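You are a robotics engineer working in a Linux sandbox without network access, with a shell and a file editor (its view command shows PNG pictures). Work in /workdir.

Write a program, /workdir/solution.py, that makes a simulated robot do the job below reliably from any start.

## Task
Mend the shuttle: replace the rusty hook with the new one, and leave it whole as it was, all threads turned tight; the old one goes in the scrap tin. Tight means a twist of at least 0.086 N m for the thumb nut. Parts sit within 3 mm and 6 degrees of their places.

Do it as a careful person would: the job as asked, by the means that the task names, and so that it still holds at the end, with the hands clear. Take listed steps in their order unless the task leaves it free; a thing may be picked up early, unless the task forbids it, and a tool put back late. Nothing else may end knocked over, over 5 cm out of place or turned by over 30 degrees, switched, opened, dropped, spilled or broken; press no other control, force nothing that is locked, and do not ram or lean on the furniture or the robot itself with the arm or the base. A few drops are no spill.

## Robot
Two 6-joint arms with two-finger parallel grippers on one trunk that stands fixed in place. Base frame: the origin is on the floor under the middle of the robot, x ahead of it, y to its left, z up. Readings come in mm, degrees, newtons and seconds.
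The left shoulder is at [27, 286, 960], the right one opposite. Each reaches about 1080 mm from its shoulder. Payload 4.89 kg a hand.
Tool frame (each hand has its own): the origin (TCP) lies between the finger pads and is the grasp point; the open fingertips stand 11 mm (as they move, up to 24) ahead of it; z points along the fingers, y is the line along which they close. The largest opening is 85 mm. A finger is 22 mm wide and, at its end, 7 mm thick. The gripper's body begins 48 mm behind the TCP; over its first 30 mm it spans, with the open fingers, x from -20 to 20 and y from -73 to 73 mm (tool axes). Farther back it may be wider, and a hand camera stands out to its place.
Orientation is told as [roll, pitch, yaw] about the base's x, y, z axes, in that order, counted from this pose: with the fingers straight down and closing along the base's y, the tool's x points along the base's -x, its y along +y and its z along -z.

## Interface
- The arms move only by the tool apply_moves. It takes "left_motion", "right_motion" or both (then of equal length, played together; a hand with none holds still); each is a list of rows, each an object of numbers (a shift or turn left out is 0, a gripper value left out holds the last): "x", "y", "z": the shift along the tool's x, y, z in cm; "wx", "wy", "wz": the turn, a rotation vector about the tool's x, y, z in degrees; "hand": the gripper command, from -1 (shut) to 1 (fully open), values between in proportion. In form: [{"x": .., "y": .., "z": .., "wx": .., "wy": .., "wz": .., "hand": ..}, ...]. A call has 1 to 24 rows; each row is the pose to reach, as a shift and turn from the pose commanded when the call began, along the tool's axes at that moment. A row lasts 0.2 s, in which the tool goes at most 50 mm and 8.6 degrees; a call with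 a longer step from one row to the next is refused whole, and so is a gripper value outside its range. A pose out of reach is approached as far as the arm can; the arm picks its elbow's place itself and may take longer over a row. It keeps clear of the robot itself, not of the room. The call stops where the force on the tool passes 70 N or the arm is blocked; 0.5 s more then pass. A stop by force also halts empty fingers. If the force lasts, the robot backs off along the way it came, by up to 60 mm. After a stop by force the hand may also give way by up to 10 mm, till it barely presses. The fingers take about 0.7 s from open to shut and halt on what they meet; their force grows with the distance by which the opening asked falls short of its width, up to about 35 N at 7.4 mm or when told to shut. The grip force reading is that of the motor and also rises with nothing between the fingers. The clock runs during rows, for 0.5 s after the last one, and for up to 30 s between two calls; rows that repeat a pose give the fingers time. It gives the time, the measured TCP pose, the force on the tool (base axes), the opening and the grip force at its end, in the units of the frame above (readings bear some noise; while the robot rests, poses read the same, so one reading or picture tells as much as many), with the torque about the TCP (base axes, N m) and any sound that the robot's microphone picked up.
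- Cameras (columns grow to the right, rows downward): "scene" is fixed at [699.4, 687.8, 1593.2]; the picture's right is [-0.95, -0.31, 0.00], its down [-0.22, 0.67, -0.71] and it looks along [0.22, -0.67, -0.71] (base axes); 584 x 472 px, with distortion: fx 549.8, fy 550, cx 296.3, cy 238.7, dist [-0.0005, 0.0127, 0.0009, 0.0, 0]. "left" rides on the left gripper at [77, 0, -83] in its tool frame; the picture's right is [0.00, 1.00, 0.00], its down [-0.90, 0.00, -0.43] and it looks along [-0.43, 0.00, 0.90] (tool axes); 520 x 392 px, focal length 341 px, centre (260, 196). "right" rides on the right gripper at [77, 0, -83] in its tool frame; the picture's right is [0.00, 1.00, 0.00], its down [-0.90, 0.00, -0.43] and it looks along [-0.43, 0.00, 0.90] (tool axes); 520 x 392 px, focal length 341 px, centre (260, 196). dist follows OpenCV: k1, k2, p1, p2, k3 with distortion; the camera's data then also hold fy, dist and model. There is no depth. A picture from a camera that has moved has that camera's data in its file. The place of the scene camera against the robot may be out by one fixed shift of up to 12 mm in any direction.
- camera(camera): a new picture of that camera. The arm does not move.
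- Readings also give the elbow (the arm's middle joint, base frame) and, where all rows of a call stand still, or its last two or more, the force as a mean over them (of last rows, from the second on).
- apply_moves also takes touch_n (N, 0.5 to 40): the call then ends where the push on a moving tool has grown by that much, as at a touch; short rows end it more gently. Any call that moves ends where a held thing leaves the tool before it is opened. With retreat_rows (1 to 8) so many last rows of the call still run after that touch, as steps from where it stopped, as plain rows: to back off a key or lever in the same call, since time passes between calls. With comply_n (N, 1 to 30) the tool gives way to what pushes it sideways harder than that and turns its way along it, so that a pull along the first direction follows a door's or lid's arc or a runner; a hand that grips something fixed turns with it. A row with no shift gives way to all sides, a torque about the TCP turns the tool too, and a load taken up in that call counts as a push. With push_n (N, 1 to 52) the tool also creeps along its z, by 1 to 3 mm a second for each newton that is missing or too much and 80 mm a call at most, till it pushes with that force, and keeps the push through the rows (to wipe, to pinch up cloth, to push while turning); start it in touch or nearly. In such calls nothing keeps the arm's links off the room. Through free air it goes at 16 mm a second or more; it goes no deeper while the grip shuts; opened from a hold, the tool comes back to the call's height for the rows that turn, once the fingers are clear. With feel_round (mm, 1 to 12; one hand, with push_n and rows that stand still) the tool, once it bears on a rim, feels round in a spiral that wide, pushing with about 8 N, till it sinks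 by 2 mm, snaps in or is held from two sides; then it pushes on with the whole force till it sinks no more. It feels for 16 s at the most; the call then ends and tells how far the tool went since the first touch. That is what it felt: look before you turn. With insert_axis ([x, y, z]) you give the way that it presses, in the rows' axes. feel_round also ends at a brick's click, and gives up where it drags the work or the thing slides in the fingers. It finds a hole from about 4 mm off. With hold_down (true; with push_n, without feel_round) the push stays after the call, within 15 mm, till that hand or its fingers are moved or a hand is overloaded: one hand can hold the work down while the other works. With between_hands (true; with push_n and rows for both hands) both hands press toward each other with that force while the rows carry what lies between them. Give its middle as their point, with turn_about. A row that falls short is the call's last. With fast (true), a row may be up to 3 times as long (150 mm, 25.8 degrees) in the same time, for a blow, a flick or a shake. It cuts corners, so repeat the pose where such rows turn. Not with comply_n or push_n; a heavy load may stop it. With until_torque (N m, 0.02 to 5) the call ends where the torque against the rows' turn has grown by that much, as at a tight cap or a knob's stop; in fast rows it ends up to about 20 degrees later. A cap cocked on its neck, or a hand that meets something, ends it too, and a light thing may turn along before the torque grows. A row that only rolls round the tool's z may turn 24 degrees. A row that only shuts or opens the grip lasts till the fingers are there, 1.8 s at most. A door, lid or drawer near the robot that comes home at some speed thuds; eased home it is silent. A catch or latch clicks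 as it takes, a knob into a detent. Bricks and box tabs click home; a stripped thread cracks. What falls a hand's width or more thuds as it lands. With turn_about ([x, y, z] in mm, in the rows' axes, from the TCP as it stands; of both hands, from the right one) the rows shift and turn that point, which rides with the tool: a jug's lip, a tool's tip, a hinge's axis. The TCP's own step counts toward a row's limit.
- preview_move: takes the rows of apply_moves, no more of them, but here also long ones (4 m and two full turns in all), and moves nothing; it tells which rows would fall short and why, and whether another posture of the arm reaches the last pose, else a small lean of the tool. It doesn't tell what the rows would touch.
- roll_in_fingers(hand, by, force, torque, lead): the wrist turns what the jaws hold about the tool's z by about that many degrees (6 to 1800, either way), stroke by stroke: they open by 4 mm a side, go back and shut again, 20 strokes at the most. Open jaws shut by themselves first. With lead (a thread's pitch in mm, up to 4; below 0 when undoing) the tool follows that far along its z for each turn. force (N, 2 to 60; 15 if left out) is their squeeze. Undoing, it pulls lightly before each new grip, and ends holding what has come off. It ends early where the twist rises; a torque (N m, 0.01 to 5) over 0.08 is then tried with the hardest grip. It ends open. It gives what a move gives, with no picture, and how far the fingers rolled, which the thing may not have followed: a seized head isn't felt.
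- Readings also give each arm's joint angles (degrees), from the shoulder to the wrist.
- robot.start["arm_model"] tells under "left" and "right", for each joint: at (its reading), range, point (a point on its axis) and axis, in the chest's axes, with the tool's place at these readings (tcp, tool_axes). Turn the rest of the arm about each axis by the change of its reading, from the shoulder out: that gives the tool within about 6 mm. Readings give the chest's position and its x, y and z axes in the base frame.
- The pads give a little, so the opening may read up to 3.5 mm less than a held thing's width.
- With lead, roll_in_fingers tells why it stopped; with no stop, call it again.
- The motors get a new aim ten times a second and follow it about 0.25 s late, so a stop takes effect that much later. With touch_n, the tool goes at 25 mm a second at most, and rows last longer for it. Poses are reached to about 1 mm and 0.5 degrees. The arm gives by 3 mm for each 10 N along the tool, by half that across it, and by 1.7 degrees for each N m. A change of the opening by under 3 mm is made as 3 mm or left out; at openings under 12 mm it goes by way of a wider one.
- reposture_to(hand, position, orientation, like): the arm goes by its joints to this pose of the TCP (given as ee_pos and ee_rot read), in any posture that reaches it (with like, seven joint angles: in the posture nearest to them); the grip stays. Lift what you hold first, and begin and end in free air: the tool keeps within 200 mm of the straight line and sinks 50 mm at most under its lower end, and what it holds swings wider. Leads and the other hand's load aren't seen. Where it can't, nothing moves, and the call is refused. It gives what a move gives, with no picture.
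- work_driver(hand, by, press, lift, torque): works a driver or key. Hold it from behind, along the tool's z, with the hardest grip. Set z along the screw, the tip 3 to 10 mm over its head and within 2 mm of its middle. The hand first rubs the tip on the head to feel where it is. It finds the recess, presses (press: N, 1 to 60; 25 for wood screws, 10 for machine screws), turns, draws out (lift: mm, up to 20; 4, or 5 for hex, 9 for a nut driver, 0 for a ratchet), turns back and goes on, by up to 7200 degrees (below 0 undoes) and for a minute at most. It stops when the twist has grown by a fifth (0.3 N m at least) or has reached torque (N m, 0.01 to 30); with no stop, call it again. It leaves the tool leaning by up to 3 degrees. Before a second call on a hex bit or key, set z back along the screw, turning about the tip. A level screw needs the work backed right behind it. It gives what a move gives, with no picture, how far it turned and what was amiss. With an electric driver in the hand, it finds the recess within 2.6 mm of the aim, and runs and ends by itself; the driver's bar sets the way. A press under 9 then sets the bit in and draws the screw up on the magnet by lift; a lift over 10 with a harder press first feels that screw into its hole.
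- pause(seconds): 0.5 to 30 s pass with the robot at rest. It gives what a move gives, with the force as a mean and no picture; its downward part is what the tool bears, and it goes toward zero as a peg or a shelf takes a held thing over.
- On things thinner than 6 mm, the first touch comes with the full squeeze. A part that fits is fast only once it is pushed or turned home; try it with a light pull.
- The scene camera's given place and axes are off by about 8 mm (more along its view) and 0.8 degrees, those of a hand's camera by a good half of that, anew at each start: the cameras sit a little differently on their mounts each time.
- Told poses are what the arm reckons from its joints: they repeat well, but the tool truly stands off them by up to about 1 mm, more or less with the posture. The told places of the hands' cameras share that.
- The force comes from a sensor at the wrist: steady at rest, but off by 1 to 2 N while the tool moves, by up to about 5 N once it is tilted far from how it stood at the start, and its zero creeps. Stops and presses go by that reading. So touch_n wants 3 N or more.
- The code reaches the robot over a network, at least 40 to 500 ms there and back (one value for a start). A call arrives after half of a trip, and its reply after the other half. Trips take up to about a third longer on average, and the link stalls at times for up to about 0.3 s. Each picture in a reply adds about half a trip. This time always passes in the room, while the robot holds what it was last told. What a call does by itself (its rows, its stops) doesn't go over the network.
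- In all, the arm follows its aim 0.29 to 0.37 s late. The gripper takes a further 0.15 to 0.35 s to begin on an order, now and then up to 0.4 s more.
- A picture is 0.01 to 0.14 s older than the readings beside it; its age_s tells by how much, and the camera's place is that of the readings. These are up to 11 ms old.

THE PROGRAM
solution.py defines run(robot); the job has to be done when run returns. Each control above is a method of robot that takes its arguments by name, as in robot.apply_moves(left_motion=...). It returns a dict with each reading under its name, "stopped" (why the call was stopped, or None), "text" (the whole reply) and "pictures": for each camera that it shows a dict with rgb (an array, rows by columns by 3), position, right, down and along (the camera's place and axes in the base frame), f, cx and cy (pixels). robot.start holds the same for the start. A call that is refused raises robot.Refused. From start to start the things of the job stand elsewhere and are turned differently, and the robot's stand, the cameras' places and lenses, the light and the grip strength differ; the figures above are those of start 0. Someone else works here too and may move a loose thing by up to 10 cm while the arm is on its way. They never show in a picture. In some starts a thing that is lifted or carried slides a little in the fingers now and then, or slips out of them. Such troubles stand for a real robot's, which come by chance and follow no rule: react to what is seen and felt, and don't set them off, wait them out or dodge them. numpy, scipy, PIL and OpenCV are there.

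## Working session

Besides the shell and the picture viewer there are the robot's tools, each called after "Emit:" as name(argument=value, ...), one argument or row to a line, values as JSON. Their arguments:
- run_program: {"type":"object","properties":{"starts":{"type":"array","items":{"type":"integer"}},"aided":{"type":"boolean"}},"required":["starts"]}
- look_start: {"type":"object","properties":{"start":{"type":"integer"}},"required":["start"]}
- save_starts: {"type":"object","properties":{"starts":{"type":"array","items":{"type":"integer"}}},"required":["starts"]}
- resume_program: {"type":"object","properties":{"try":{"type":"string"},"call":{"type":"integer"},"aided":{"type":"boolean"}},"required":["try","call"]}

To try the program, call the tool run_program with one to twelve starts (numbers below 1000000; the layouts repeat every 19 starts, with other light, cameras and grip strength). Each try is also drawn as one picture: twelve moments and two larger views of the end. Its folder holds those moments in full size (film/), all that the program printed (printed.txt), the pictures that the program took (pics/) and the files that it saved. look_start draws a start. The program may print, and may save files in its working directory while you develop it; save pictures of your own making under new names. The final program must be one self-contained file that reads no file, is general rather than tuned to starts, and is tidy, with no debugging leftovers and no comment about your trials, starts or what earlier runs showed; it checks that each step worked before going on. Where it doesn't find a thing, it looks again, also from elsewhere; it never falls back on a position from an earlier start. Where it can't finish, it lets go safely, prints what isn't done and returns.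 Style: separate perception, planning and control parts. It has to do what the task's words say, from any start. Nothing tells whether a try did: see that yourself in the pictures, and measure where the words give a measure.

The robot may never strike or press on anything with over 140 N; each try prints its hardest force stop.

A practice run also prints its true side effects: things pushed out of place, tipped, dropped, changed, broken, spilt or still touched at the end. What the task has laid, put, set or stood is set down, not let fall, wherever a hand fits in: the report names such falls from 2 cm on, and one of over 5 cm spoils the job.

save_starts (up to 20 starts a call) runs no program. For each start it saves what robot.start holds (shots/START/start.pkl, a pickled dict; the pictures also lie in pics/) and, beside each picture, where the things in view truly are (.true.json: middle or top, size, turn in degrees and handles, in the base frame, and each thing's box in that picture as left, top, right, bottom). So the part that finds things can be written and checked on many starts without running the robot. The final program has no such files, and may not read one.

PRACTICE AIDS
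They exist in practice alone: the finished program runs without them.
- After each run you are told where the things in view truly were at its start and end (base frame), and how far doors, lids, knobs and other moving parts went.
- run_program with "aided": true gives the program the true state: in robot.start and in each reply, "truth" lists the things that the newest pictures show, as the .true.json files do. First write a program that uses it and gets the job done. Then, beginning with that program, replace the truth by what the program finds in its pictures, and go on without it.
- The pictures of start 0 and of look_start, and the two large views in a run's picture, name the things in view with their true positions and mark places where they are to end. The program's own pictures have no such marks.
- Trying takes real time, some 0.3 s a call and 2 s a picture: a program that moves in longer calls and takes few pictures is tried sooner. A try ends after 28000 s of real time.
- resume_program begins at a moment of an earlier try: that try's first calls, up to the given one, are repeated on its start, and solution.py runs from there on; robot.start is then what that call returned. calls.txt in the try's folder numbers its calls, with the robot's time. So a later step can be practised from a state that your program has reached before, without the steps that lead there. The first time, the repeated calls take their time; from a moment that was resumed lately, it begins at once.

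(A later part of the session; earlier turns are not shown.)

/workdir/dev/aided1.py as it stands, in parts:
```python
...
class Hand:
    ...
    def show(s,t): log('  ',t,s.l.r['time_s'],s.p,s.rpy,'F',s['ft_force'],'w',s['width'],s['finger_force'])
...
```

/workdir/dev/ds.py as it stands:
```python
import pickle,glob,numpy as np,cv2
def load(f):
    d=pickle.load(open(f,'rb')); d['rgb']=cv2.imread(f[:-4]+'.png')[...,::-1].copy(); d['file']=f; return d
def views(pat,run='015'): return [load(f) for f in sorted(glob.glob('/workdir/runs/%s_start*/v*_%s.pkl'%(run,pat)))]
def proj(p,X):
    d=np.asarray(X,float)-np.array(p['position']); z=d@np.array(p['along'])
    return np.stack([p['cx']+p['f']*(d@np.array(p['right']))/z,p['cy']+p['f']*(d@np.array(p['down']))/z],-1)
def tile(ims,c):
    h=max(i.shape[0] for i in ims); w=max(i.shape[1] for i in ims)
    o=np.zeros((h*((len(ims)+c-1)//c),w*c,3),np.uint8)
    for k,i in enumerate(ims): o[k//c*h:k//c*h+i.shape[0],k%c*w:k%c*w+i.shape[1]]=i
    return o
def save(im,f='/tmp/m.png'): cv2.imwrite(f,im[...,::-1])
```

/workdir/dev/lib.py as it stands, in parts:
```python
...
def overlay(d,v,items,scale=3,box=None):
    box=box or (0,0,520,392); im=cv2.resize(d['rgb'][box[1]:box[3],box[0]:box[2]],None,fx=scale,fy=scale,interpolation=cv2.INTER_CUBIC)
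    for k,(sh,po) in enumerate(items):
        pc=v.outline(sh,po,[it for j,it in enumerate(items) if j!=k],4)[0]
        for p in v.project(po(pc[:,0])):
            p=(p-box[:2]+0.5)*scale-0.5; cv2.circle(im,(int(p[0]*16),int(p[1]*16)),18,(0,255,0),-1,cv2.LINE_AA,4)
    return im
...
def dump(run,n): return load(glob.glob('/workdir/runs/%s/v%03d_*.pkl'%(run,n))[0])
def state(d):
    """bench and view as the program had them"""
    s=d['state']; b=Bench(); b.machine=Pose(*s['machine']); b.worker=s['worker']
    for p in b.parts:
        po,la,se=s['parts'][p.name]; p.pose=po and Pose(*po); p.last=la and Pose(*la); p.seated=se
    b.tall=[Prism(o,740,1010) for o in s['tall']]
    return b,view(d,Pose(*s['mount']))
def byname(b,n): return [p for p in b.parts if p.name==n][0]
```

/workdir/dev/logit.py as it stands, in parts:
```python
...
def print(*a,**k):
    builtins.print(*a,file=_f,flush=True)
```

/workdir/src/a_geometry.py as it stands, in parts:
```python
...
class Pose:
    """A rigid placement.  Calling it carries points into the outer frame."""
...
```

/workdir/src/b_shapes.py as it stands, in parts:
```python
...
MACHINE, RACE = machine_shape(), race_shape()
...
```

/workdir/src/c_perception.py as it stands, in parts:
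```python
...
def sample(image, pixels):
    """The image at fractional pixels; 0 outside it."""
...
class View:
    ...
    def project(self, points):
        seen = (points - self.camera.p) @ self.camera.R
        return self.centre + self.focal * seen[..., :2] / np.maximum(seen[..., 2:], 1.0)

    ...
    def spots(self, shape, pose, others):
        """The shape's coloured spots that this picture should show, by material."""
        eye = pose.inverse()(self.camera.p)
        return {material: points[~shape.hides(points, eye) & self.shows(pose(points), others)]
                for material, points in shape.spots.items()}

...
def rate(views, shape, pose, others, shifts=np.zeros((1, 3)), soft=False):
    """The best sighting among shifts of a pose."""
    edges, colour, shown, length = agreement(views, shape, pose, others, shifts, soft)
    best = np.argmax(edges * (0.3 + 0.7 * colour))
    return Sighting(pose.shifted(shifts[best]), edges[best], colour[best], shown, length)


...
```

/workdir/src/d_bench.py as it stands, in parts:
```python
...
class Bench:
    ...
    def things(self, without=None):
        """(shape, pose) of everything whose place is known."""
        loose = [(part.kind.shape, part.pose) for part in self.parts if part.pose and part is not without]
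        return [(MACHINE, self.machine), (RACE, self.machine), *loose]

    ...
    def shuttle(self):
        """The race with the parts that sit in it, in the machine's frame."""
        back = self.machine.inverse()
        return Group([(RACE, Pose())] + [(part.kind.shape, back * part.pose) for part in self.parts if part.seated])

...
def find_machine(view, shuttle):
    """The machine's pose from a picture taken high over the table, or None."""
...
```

```bash
cd /workdir; cat > dev/show.sh <<'E'
#!/bin/bash
# show.sh run from to
sed -n "$2,$3p" /workdir/runs/$1/log.txt | sed -e 's/np.float64//g' -e 's/array//g' -e 's/  */ /g' -e 's/stopped in row [0-9]* ([a-z]* hand): /STOP /' -e "s/'//g" -e 's/, /,/g' | cut -c1-${4:-200}
E
chmod +x dev/show.sh; dev/show.sh 018_start4 412 452; echo ...; dev/show.sh 018_start4 476 560 | grep -v "w1[67]\.[0-9] F.* T[-0-9.]* *$"
```

```text
 c302 1005 r [692.0,-111.8,883.7] [0.0,-0.1,82.2] w16.7 F[0.0,0.4,-0.3] T-0.01 
 c303 1008 r [845.4,-35.7,884.9] [0.1,0.2,89.9] w16.7 F[-0.4,0.1,0.0] T-0.01 
 c304 1009 r [845.3,-35.8,890.4] [-0.3,-0.1,89.9] w16.7 F[0.0,0.6,-0.4] T-0.02 
 c305 1011 r [845.4,-113.3,890.7] [0.0,0.2,89.9] w16.7 F[-0.2,0.7,0.1] T0.00 
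 v059 carry c306
 measure_hold outer thumb nut [ 0.1 -0. 19.8] -> [-0.4 -0. 19.4] world [ 845.4 -113. 871.3] y22.4 t0 | true [845.0,-113.0,872.0] y23 t0 (0.0s)
 c307 1013 r [845.3,-112.9,882.4] [0.0,0.2,89.9] w16.7 F[-0.1,0.7,0.6] T-0.01 {touch_n: 5} 
 sink to [ 845.3 -113.4 876.4] y89.9 t180
 c308 1016 r [845.1,-112.3,876.6] [0.1,0.1,89.9] w16.7 F[-1.5,1.3,5.9] T-0.02 {push_n: 5,comply_n: 2} 
 sunk True [-0.2 1.1 0.2]
 c309 1083 r [844.5,-112.6,875.6] [0.3,-0.2,-139.7] w25.8 F[0.3,0.8,0.1] T-0.02 {force: 20,by: 1800,lead: 0.8,torque: 0.12} [fingers rolled: 1130.0,strokes: 7]
 c310 1145 r [845.0,-112.4,874.2] [-0.4,-0.1,-139.4] w25.8 F[0.0,0.6,0.1] T-0.01 {force: 20,by: 1800,lead: 0.8,torque: 0.12} [fingers rolled: 900.0,strokes: 6]
 c311 1171 r [845.5,-113.0,874.0] [-0.6,0.4,-64.8] w25.8 F[0.2,0.8,0.5] T-0.01 {force: 20,by: 1800,lead: 0.8,torque: 0.12} [fingers rolled: 132.0,strokes: 3,stopped: the twist at the wrist rose to the
 c312 1176 r [845.4,-113.0,874.0] [0.0,0.0,89.7] w25.8 F[0.3,0.0,0.3] T0.00 
 c313 1178 r [845.0,-112.9,874.1] [0.0,0.0,89.7] w17.9 F[-1.9,0.5,0.3] T0.02 
 c314 1179 r [845.0,-112.9,874.1] [0.0,0.0,85.8] w17.9 F[-0.2,0.5,0.3] T0.12 
 c315 1180 r [845.1,-112.5,874.1] [0.1,0.0,81.8] w17.5 F[0.2,1.7,0.2] T0.08 
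 c316 1181 r [845.0,-113.1,874.1] [0.3,0.0,78.1] w17.5 F[-2.1,2.2,0.7] T0.04 
 c317 1182 r [845.1,-112.8,874.1] [0.4,0.1,73.7] w17.1 F[-3.3,0.5,0.9] T-0.03 
 c318 1183 r [844.9,-112.7,874.1] [-0.1,0.1,69.9] w16.7 F[-2.6,-0.2,0.5] T0.08 
 c319 1184 r [845.0,-112.5,874.1] [0.1,0.2,66.0] w16.7 F[-4.8,0.9,1.0] T0.20 
 c320 1186 r [845.0,-112.5,874.1] [0.1,0.2,65.9] w28.1 F[0.1,0.8,0.1] T0.00 
 c321 1199 r [844.9,-112.5,874.2] [0.1,0.2,64.2] w25.8 F[0.3,0.5,0.3] T-0.01 {force: 20,by: 1800,lead: 0.8,torque: 0.12} [fingers rolled: 0.0,strokes: 2,stopped: the twist at the wrist rose to the tor
 c322 1201 r [844.9,-112.5,874.1] [0.1,0.2,89.9] w25.8 F[0.5,0.7,0.5] T0.00 
 c323 1202 r [845.1,-112.5,874.3] [0.1,0.2,89.9] w17.9 F[1.0,1.2,0.3] T0.03 
 c324 1204 r [845.0,-112.5,874.2] [0.1,0.2,86.5] w17.9 F[0.3,0.4,1.0] T0.16 
 c325 1205 r [845.0,-112.4,874.2] [0.1,0.2,82.4] w17.9 F[-0.2,0.4,0.0] T0.10 
 c326 1206 r [845.0,-112.5,874.2] [0.1,0.2,78.4] w17.9 F[-0.4,0.8,0.1] T0.10 
 c327 1207 r [845.0,-112.5,874.2] [0.1,0.2,74.3] w17.5 F[-0.2,1.0,0.6] T0.06 
 c328 1208 r [845.0,-112.5,874.2] [0.1,0.1,70.3] w17.1 F[-0.7,0.7,0.7] T0.04 
 c329 1209 r [845.0,-112.5,874.2] [0.1,0.2,66.1] w16.7 F[-0.4,0.7,0.5] T0.02 
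 c330 1210 r [844.9,-112.4,874.2] [0.1,0.2,62.3] w16.7 F[-0.1,0.6,0.3] T0.17 
 c331 1211 r [844.9,-112.4,874.2] [0.1,0.2,58.5] w16.7 F[0.5,0.9,0.0] T0.27 
 c332 1213 r [845.0,-112.4,874.2] [0.1,0.2,57.9] w28.1 F[0.4,0.4,0.2] T0.00 
 c333 1225 r [844.9,-112.4,874.2] [0.1,0.2,57.5] w25.8 F[0.3,0.9,0.5] T0.00 {force: 20,by: 1800,lead: 0.8,torque: 0.12} [fingers rolled: 0.0,strokes: 2,stopped: the twist at the wrist rose to the torq
 c334 1228 r [844.9,-112.4,874.2] [0.1,0.2,89.8] w25.8 F[0.1,0.7,0.3] T0.03 
 c335 1229 r [845.0,-112.4,874.3] [0.1,0.2,89.8] w17.5 F[1.4,0.9,0.3] T0.05 
 c336 1230 r [845.0,-112.4,874.3] [0.1,0.2,86.1] w17.9 F[-0.1,0.9,0.8] T0.20 
 c337 1231 r [845.0,-112.4,874.2] [0.1,0.2,82.2] w17.9 F[0.2,0.5,0.5] T0.14 
 c338 1232 r [845.0,-112.4,874.2] [0.1,0.2,78.2] w17.9 F[-0.8,0.5,1.2] T0.15 
 c339 1234 r [845.0,-112.4,874.2] [0.1,0.1,74.1] w17.9 F[-0.4,0.7,-0.5] T0.12 
...
 confirm outer thumb nut [ 844.7 -112.6 852.5] y22.1 t0 sc 0.55 | true [845.0,-112.0,853.0] y-10 t0 (0.0s)
 plan_grasp outer thumb nut (right,([ 844.7,-112.6,871.8]),([-0.,0.,90.]),29.8,(0.3)) (0.0s)
 c358 1263 r [844.5,-112.5,906.4] [-0.1,-0.1,89.9] w29.6 F[-0.1,0.6,0.5] T0.03 
 c359 1266 r [845.1,-112.8,871.6] [0.2,0.1,89.5] w29.6 F[-0.2,0.7,0.5] T0.01 {touch_n: 5} 
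 c360 1338 r [844.6,-112.0,872.7] [0.3,0.7,159.5] w27.0 F[-0.3,0.7,0.2] T0.00 {force: 20,by: -1800,lead: -0.8} [fingers rolled: -791.0,strokes: 6]
 c361 1401 r [845.1,-112.4,875.3] [-0.4,0.3,159.2] w25.8 F[-0.2,0.5,0.4] T-0.05 {force: 20,by: -1800,lead: -0.8} [fingers rolled: -720.0,strokes: 5]
 c362 1463 r [844.5,-112.3,882.3] [0.0,-0.1,158.9] w16.7 F[-0.1,0.4,-0.1] T-0.01 {force: 20,by: -1800,lead: -0.8} [fingers rolled: -720.0,strokes: 5,stopped: it has come off its thread and is still he
 c363 1464 r [844.4,-112.1,890.1] [0.0,-0.1,158.9] w16.7 F[0.0,1.1,-0.6] T0.00 {touch_n: 15} 
 v063 carry c365
 measure_hold outer thumb nut [-0.2 0. 19.1] -> [-0.2 0. 21. ] world [ 845.2 -113.5 869. ] y22.0 t0 | true [845.0,-114.0,870.0] y-23 t0 (0.0s)
 c366 1470 r [845.4,-113.7,884.7] [-0.1,-0.2,89.5] w16.7 F[0.0,0.4,-0.2] T0.03 {touch_n: 5} 
 sink to [ 845.3 -113.5 878. ] y89.5 t180
 c367 1474 r [845.8,-113.7,882.9] [-0.1,-0.2,89.5] w16.7 F[-0.7,0.2,3.5] T0.03 {push_n: 5,comply_n: 2} 
 c368 1478 r [846.0,-113.6,882.9] [-0.1,-0.2,89.5] w16.3 F[-0.8,0.1,5.5] T0.03 {push_n: 5,comply_n: 2} 
 c369 1482 r [845.1,-111.4,877.3] [0.3,0.3,89.6] w16.7 F[-0.2,0.8,2.5] T0.03 {push_n: 8,feel_round: 3} [the right tool went since the first touch: [-0.9,2.1,-5.4],STOP it sank and bears again,or is he
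 c370 1486 r [845.1,-111.4,877.3] [0.3,0.3,89.5] w16.7 F[-1.1,0.4,4.9] T0.01 {push_n: 5,comply_n: 2} 
 sunk True [-0.2 2.1 -0.7]
 c371 1552 r [845.2,-112.4,874.3] [-0.6,0.1,-140.1] w25.8 F[-0.2,1.2,0.0] T0.03 {force: 20,by: 1800,lead: 0.8,torque: 0.12} [fingers rolled: 1130.0,strokes: 7]
 c372 1614 r [845.1,-111.9,871.8] [0.0,0.9,-140.1] w25.8 F[-0.2,0.9,0.3] T0.00 {force: 20,by: 1800,lead: 0.8,torque: 0.12} [fingers rolled: 900.0,strokes: 6]
 c373 1640 r [844.8,-112.1,871.7] [0.2,0.2,-64.8] w25.8 F[-0.7,0.7,0.1] T-0.01 {force: 20,by: 1800,lead: 0.8,torque: 0.12} [fingers rolled: 140.0,strokes: 3,stopped: the twist at the wrist rose to the
 c374 1645 r [844.8,-112.1,871.7] [0.1,0.1,89.6] w25.8 F[-0.2,0.9,0.5] T-0.01 
 c382 1655 r [845.0,-112.0,871.7] [0.0,0.1,65.5] w28.1 F[-0.1,1.3,0.3] T-0.01 
 c383 1656 r [844.8,-112.2,907.7] [0.0,0.1,65.5] w28.1 F[-0.4,0.8,0.2] T-0.01 
 c384 1658 r [845.0,-151.6,906.8] [0.1,0.0,89.8] w28.1 F[-0.6,1.1,0.3] T0.01 
 c385 1660 r [845.0,-151.4,906.8] [0.1,0.0,89.7] w70.3 F[-0.4,1.2,0.3] T0.01 
 c386 1661 r [845.2,-151.3,901.1] [-0.2,-0.2,89.4] w70.3 F[-0.5,1.0,0.4] T0.01 {touch_n: 6} 
 v064 look_at_shuttle c387
 track_machine [ 845.3 -150.8 739. ] y-0.2 t0[([914.0,-290.0,807.0],-90.0)] (0.2s)
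 confirm outer thumb nut [ 845.4 -112.7 852.6] y22.3 t0 sc 0.56 | true [845.0,-112.0,853.0] y-46 t0 (0.0s)
== inner thumb nut seat_landing
 plan_grasp inner thumb nut (right,([ 692.9,-302.3,764.3]),([-0.,-0.,98.]),29.8,(0.6)) (0.0s)
 c388 1663 r [844.8,-151.5,907.4] [-0.1,-0.2,89.4] w70.3 F[-0.5,0.7,0.5] T-0.01 
 c389 1666 r [692.6,-301.8,907.5] [-0.2,-0.1,97.5] w70.3 F[-0.2,0.5,0.5] T-0.01 
 c390 1668 r [692.7,-301.7,907.4] [-0.1,-0.1,97.5] w30.4 F[-0.3,0.5,0.5] T-0.01 
 c391 1673 r [693.0,-303.1,799.7] [-0.1,-0.1,97.5] w30.4 F[-1.0,1.0,0.7] T0.02 {touch_n: 6} 
 v065 approach c392
 confirm inner thumb nut [ 693.2 -302.3 745. ] y30.1 t0 sc 0.84 | true [693.0,-302.0,746.0] y30 t0 (0.0s)
 plan_grasp inner thumb nut (right,([ 693.2,-302.3,764.3]),([-0.,-0.,98.]),29.8,(0.6)) (0.0s)
 c393 1675 r [694.0,-302.3,799.7] [0.3,0.2,98.0] w30.4 F[0.0,1.2,0.4] T0.01 
 c394 1678 r [693.0,-302.6,763.7] [-0.1,-0.1,97.5] w30.4 F[0.0,1.2,0.5] T-0.02 {touch_n: 5} 
 c396 1682 r [692.2,-302.3,790.9] [-0.1,-0.1,97.5] w16.3 F[-0.3,0.8,-0.3] T0.00 {touch_n: 15} 
 v066 carry c402
 measure_hold inner thumb nut [-0.2 -0. 18.7] -> [-0.4 -0. 18.5] world [ 844.5 -188.7 874. ] y22.0 t0 | true [844.0,-189.0,874.0] y22 t0 (0.0s)
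 c403 1697 r [845.1,-190.0,881.7] [-0.3,-0.1,90.0] w16.3 F[-0.7,0.8,0.2] T0.02 {touch_n: 5} 
 sink to [ 845.2 -189.2 875.6] y89.8 t180
 c404 1701 r [844.9,-188.7,876.1] [0.0,0.1,90.0] w16.3 F[-1.2,1.3,4.2] T-0.01 {push_n: 5,comply_n: 2} 
 sunk True [-0.3 0.5 0.5]
 c405 1766 r [845.0,-188.5,873.6] [-0.3,-0.5,-139.3] w25.8 F[-0.7,1.1,-0.2] T0.01 {force: 20,by: 1800,lead: 0.8,torque: 0.12} [fingers rolled: 1130.0,strokes: 7]
 c406 1829 r [844.7,-188.7,872.3] [-0.8,-0.1,-139.2] w25.8 F[-0.5,1.3,0.5] T-0.01 {force: 20,by: 1800,lead: 0.8,torque: 0.12} [fingers rolled: 900.0,strokes: 6]
 c407 1855 r [845.0,-188.4,872.5] [0.0,0.7,-62.0] w25.8 F[-0.8,1.2,0.0] T-0.02 {force: 20,by: 1800,lead: 0.8,torque: 0.12} [fingers rolled: 145.0,strokes: 3,stopped: the twist at the wrist rose to the
 c408 1860 r [845.0,-188.2,872.4] [-0.2,-0.2,89.7] w25.8 F[-0.7,1.2,0.5] T-0.01 
 c415 1869 r [845.1,-188.1,872.4] [-0.1,-0.2,69.9] w28.1 F[0.2,1.3,0.2] T-0.02 
 c416 1870 r [845.0,-188.0,907.9] [-0.1,-0.2,69.9] w28.1 F[-0.1,1.1,0.6] T0.00 
 c417 1872 r [845.1,-151.4,907.2] [0.1,0.2,89.9] w28.1 F[-0.4,0.5,0.1] T-0.01 
 c418 1874 r [845.1,-151.3,907.1] [0.1,0.1,89.9] w69.9 F[-0.6,1.0,-0.1] T-0.01 
 c419 1875 r [845.7,-151.0,901.0] [0.1,0.1,89.9] w69.9 F[-0.4,1.2,0.7] T0.02 {touch_n: 6} 
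 v067 look_at_shuttle c420
 track_machine [ 845. -151. 739.] y-0.1 t0[([914.0,-290.0,807.0],-90.0)] (0.2s)
 confirm inner thumb nut [ 845. -188.9 854.5] y22.4 t0 sc 0.63 | true [845.0,-188.0,853.0] y3 t0 (0.0s)
== bobbin seat_landing
 plan_grasp bobbin (right,([ 692.2,-341.6,764.3]),([ 0.,-0.,98.]),31.6,(0.6)) (0.0s)
 c421 1877 r [845.5,-150.9,907.3] [0.1,0.1,89.9] w69.9 F[-0.4,1.0,0.6] T-0.01 
 c422 1880 r [691.4,-341.0,906.7] [-0.1,-0.1,97.4] w69.9 F[-0.3,1.8,-0.2] T0.00 
 c423 1881 r [691.7,-340.5,906.8] [-0.1,0.0,97.4] w31.9 F[-0.2,1.9,0.2] T0.00 
 c424 1887 r [691.9,-341.6,799.6] [-0.1,0.0,97.4] w31.5 F[-0.4,1.4,0.7] T-0.01 {touch_n: 6} 
```

```bash
cd /workdir; for r in 0 4; do grep -n -B3 -A5 "heard: snap" runs/018_start$r/log.txt | cut -c1-200; done; grep -h "measure_hold" runs/018_start*/log.txt | sed 's/world.*//' | awk '{$1="";print}' | sed 's/  */ /g' | python -c "
import sys,re
for l in sys.stdin:
    m=re.findall(r'\[([^\]]*)\]',l)
    if len(m)<2: print(l.strip()); continue
    a,b=[[float(x) for x in s.split()] for s in m]
    if max(abs(x-y) for x,y in zip(a,b))>1.0: print(l.strip())
"
```

```text
516-      c371 1366 r [845.8, -51.3, 898.7] [0.0, 0.2, 90.0] w0.0 F[-0.8, -0.4, -0.1] T-0.02  
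517-      c372 1369 r [845.6, -50.3, 889.4] [0.2, -0.2, 90.0] w0.0 F[-0.6, -0.5, 1.0] T0.01 {'touch_n': 4} 
518-      c373 1371 r [845.9, -50.3, 888.5] [-0.1, -0.3, 90.0] w0.0 F[-3.0, -1.6, 13.6] T0.01 {'push_n': 14} 
519:      c374 1373 r [845.8, -50.5, 887.6] [-0.2, -0.3, 90.0] w0.0 F[-4.2, -1.8, 20.7] T0.02 {'push_n': 21} ['heard: snap']
520-      c375 1376 r [846.2, -50.1, 888.6] [-0.1, -0.2, 90.0] w12.0 F[-0.9, -0.5, 0.9] T-0.02  
521-      c376 1377 r [846.2, -50.1, 888.5] [-0.2, -0.2, 90.0] w12.0 F[-0.8, -0.7, 2.2] T-0.01  
522-      c377 1378 r [845.9, -50.2, 901.0] [-0.2, -0.3, 90.0] w12.0 F[-0.5, -0.5, -0.5] T0.00  
523-      c378 1380 r [845.9, -50.2, 900.9] [-0.2, -0.2, 90.0] w70.5 F[-0.3, -0.7, -0.6] T0.00  
524-    v069 look_at_shuttle c379
--
550-      c396 1421 r [845.1, -51.6, 903.8] [0.0, -0.2, 89.9] w0.0 F[-0.7, -0.6, 0.0] T-0.01  
551-      c397 1424 r [845.6, -51.2, 895.0] [0.0, -0.2, 89.9] w0.0 F[-0.2, -0.7, 0.8] T0.02 {'touch_n': 4} 
552-      c398 1426 r [845.8, -51.0, 894.5] [-0.2, -0.2, 89.9] w0.0 F[-3.1, -1.9, 13.8] T0.01 {'push_n': 14} 
553:      c399 1428 r [845.3, -51.5, 893.3] [-0.4, -0.2, 89.9] w0.0 F[-3.1, -1.3, 19.6] T0.01 {'push_n': 21} ['heard: snap']
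554-      c400 1431 r [845.4, -51.1, 894.2] [-0.4, -0.2, 89.9] w12.0 F[-1.2, -0.4, 1.3] T0.01  
555-      c401 1432 r [845.5, -51.0, 894.2] [0.1, 0.0, 89.9] w12.0 F[-0.7, -0.7, 0.6] T0.02  
556-      c402 1434 r [845.5, -51.0, 901.0] [0.1, 0.0, 89.9] w12.0 F[-0.5, -0.7, -0.5] T-0.01  
557-      c403 1435 r [845.7, -51.5, 901.0] [0.1, 0.0, 89.9] w69.9 F[-0.4, -0.7, -0.3] T-0.03  
558-    v072 look_at_shuttle c404
638-      c482 2030 r [845.2, -150.7, 900.6] [0.0, -0.1, 89.8] w0.0 F[-0.3, 1.2, 0.5] T0.01  
639-      c483 2033 r [845.2, -151.1, 889.6] [0.0, -0.1, 89.8] w0.0 F[-0.4, 0.7, 2.0] T0.02 {'touch_n': 4} 
640-      c484 2035 r [845.2, -151.2, 889.1] [-0.3, -0.2, 89.8] w0.0 F[-0.9, 1.4, 14.0] T0.02 {'push_n': 14} 
641:      c485 2038 r [844.8, -151.1, 887.8] [-0.2, 0.1, 89.8] w0.0 F[-4.9, -0.2, 21.0] T0.03 {'push_n': 21} ['heard: snap']
642-      c486 2040 r [844.8, -151.1, 888.8] [-0.3, 0.1, 89.8] w12.2 F[0.5, 0.9, 2.0] T0.02  
643-      c487 2042 r [844.8, -151.1, 888.8] [-0.2, 0.1, 89.8] w12.2 F[0.0, 1.2, 2.2] T0.02  
644-      c488 2043 r [844.9, -151.2, 901.0] [-0.3, 0.1, 89.8] w12.2 F[-0.4, 0.5, 0.4] T-0.02  
645-      c489 2045 r [844.9, -151.2, 900.9] [-0.2, 0.1, 89.8] w70.3 F[-0.7, 1.0, 0.6] T0.00  
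646-    v076 look_at_shuttle c490
--
678-      c513 2104 r [845.1, -151.5, 895.1] [0.1, -0.1, 90.1] w0.0 F[-0.2, 1.0, 2.1] T0.02 {'touch_n': 4} 
679-      c514 2107 r [845.2, -151.5, 894.7] [-0.1, -0.1, 90.1] w0.0 F[-2.2, 0.1, 13.1] T0.02 {'push_n': 14} 
680-      c515 2110 r [845.5, -151.3, 894.1] [-0.3, -0.1, 90.1] w0.0 F[-3.8, -0.6, 20.3] T0.03 {'push_n': 21} 
681:      c516 2112 r [844.8, -151.5, 893.4] [-0.4, -0.1, 90.1] w0.0 F[-6.8, -1.4, 28.9] T0.01 {'push_n': 28} ['heard: snap']
682-      c517 2115 r [845.8, -151.4, 894.6] [-0.4, -0.1, 90.1] w12.2 F[-0.2, 0.5, 1.8] T0.03  
683-      c518 2116 r [845.9, -151.4, 894.4] [-0.2, 0.1, 90.1] w12.2 F[1.5, 2.4, 8.5] T0.01  
684-      c519 2118 r [845.6, -151.5, 896.4] [0.0, 0.3, 90.1] w12.2 F[-0.7, 1.1, 0.5] T0.01  
685-      c520 2119 r [845.6, -151.5, 896.4] [0.0, 0.3, 90.1] w70.7 F[-0.6, 1.0, 0.5] T0.01  
686-      c521 2120 r [844.2, -151.2, 900.9] [-0.1, -0.2, 89.8] w70.7 F[0.1, 0.6, 0.5] T0.02 {'touch_n': 6} 
inner thumb nut [ 0.1 0. 19.6] -> [ 0.1 0.1 21.6]
rusty hook [-0.2 0. 22.5] -> None
rusty hook [-0.2 0. 22.5] -> None
inner thumb nut [ 0.2 -0. 19.8] -> [ 0.1 -0.1 22.3]
rusty hook [ 0.8 -0. 23.9] -> None
rusty hook [ 0.8 -0. 23.9] -> None
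race ring [-0.4 -0. 18.1] -> [-0.4 -0. 19.9]
rusty hook [-0.1 0. 22.2] -> [-0. -0.3 24.2]
cover [-0. -0. 18.2] -> None
cover [-0. -0. 18.2] -> [-0.3 0.1 32.8]
inner thumb nut [-0. -0. 19.7] -> [-0. -0. 22.1]
outer thumb nut [-0.2 0. 19.1] -> [-0.2 0. 21. ]
inner thumb nut [ 0.3 -0. 20.1] -> [ 0.3 0.1 22.6]
outer thumb nut [ 0. 0. 19.1] -> [ 0.1 -0.1 21.7]
inner thumb nut [-0.2 -0. 19.6] -> [-0.1 -0.1 22.2]
```

```bash
cd /workdir; export OMP_NUM_THREADS=1; python - <<'E'
exec(open('/workdir/dev/lib.py').read())
ims=[]
d=dump('018_start15',70); b,v=state(d)
_bf=best_fit
def best_fit(*a):
    r=_bf(*a); print(r.pose.p,r.pose.yaw,r.edges,r.colour,r.shown,r.score); global last; last=r; return r
print(find_machine(v,b.shuttle())); ims.append(overlay(d,v,[(MACHINE,last.pose)],1.5))
d=dump('018_start15',69); b,v=state(d); ims.append(overlay(d,v,[(RACE,b.machine)],1.5))
import subprocess
for run in ('018_start0','018_start1'):
    L=open('runs/%s/log.txt'%run).read().split('\n')
    for i,l in enumerate(L):
        if 'measure_hold' in l and '-> None' in l:
            n=int(L[i-1].split()[0][1:]); d=dump(run,n); b,v=state(d); s=d['state']; p=byname(b,s['load']); po=v.tool*Pose(*s['hold']); r=rate([v],p.kind.shape,po,b.things(p)); print(run,n,r.edges,r.colour,r.shown)
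            for m,pts in v.spots(p.kind.shape,po,b.things(p)).items(): print(sample(v.colour,v.project(po(pts)))[::3].T)
            ims.append(overlay(d,v,[(p.kind.shape,po)],1.5))
save(tile(ims[:4],2))
E
```

```text
[ 721.29 -432.85  739.86] -179.12101007445668 0.2920905490943675 0.5555556144669288 0.4983164983164983 0.20054044436455143
[ 738.69 -431.87  724.21] -179.16439883231314 0.3169331688812162 0.2977511066167305 0.6163682864450127 0.16113699189491534
None
018_start0 34 0.3795957821239336 0.9606190741062164 0.5986622073578596
[[ 0.2   0.25  0.2   0.24  0.25]
 [ 0.15  0.05  0.13  0.1   0.11]
 [-0.91 -0.75 -1.52 -0.91 -0.98]]
018_start0 35 0.3484155534720689 0.9490276257197062 0.5986622073578596
[[ 0.19  0.26  0.21  0.24  0.25]
 [ 0.11  0.03  0.11  0.08  0.06]
 [-0.91 -0.77 -1.5  -0.89 -0.95]]
018_start1 39 0.22064972475132363 0.7758107286548087 0.6286764705882353
[[ 0.17 -0.01  0.22  0.22  0.19]
 [ 0.16  0.06  0.16  0.16  0.16]
 [-0.91  0.07 -1.47 -0.97 -0.96]]
018_start1 40 0.20949963609824926 0.9782842040061951 0.6286764705882353
[[ 0.16  0.36  0.16  0.22  0.23]
 [ 0.13  0.29  0.13  0.14  0.13]
 [-0.84 -0.58 -1.37 -0.83 -0.97]]
```

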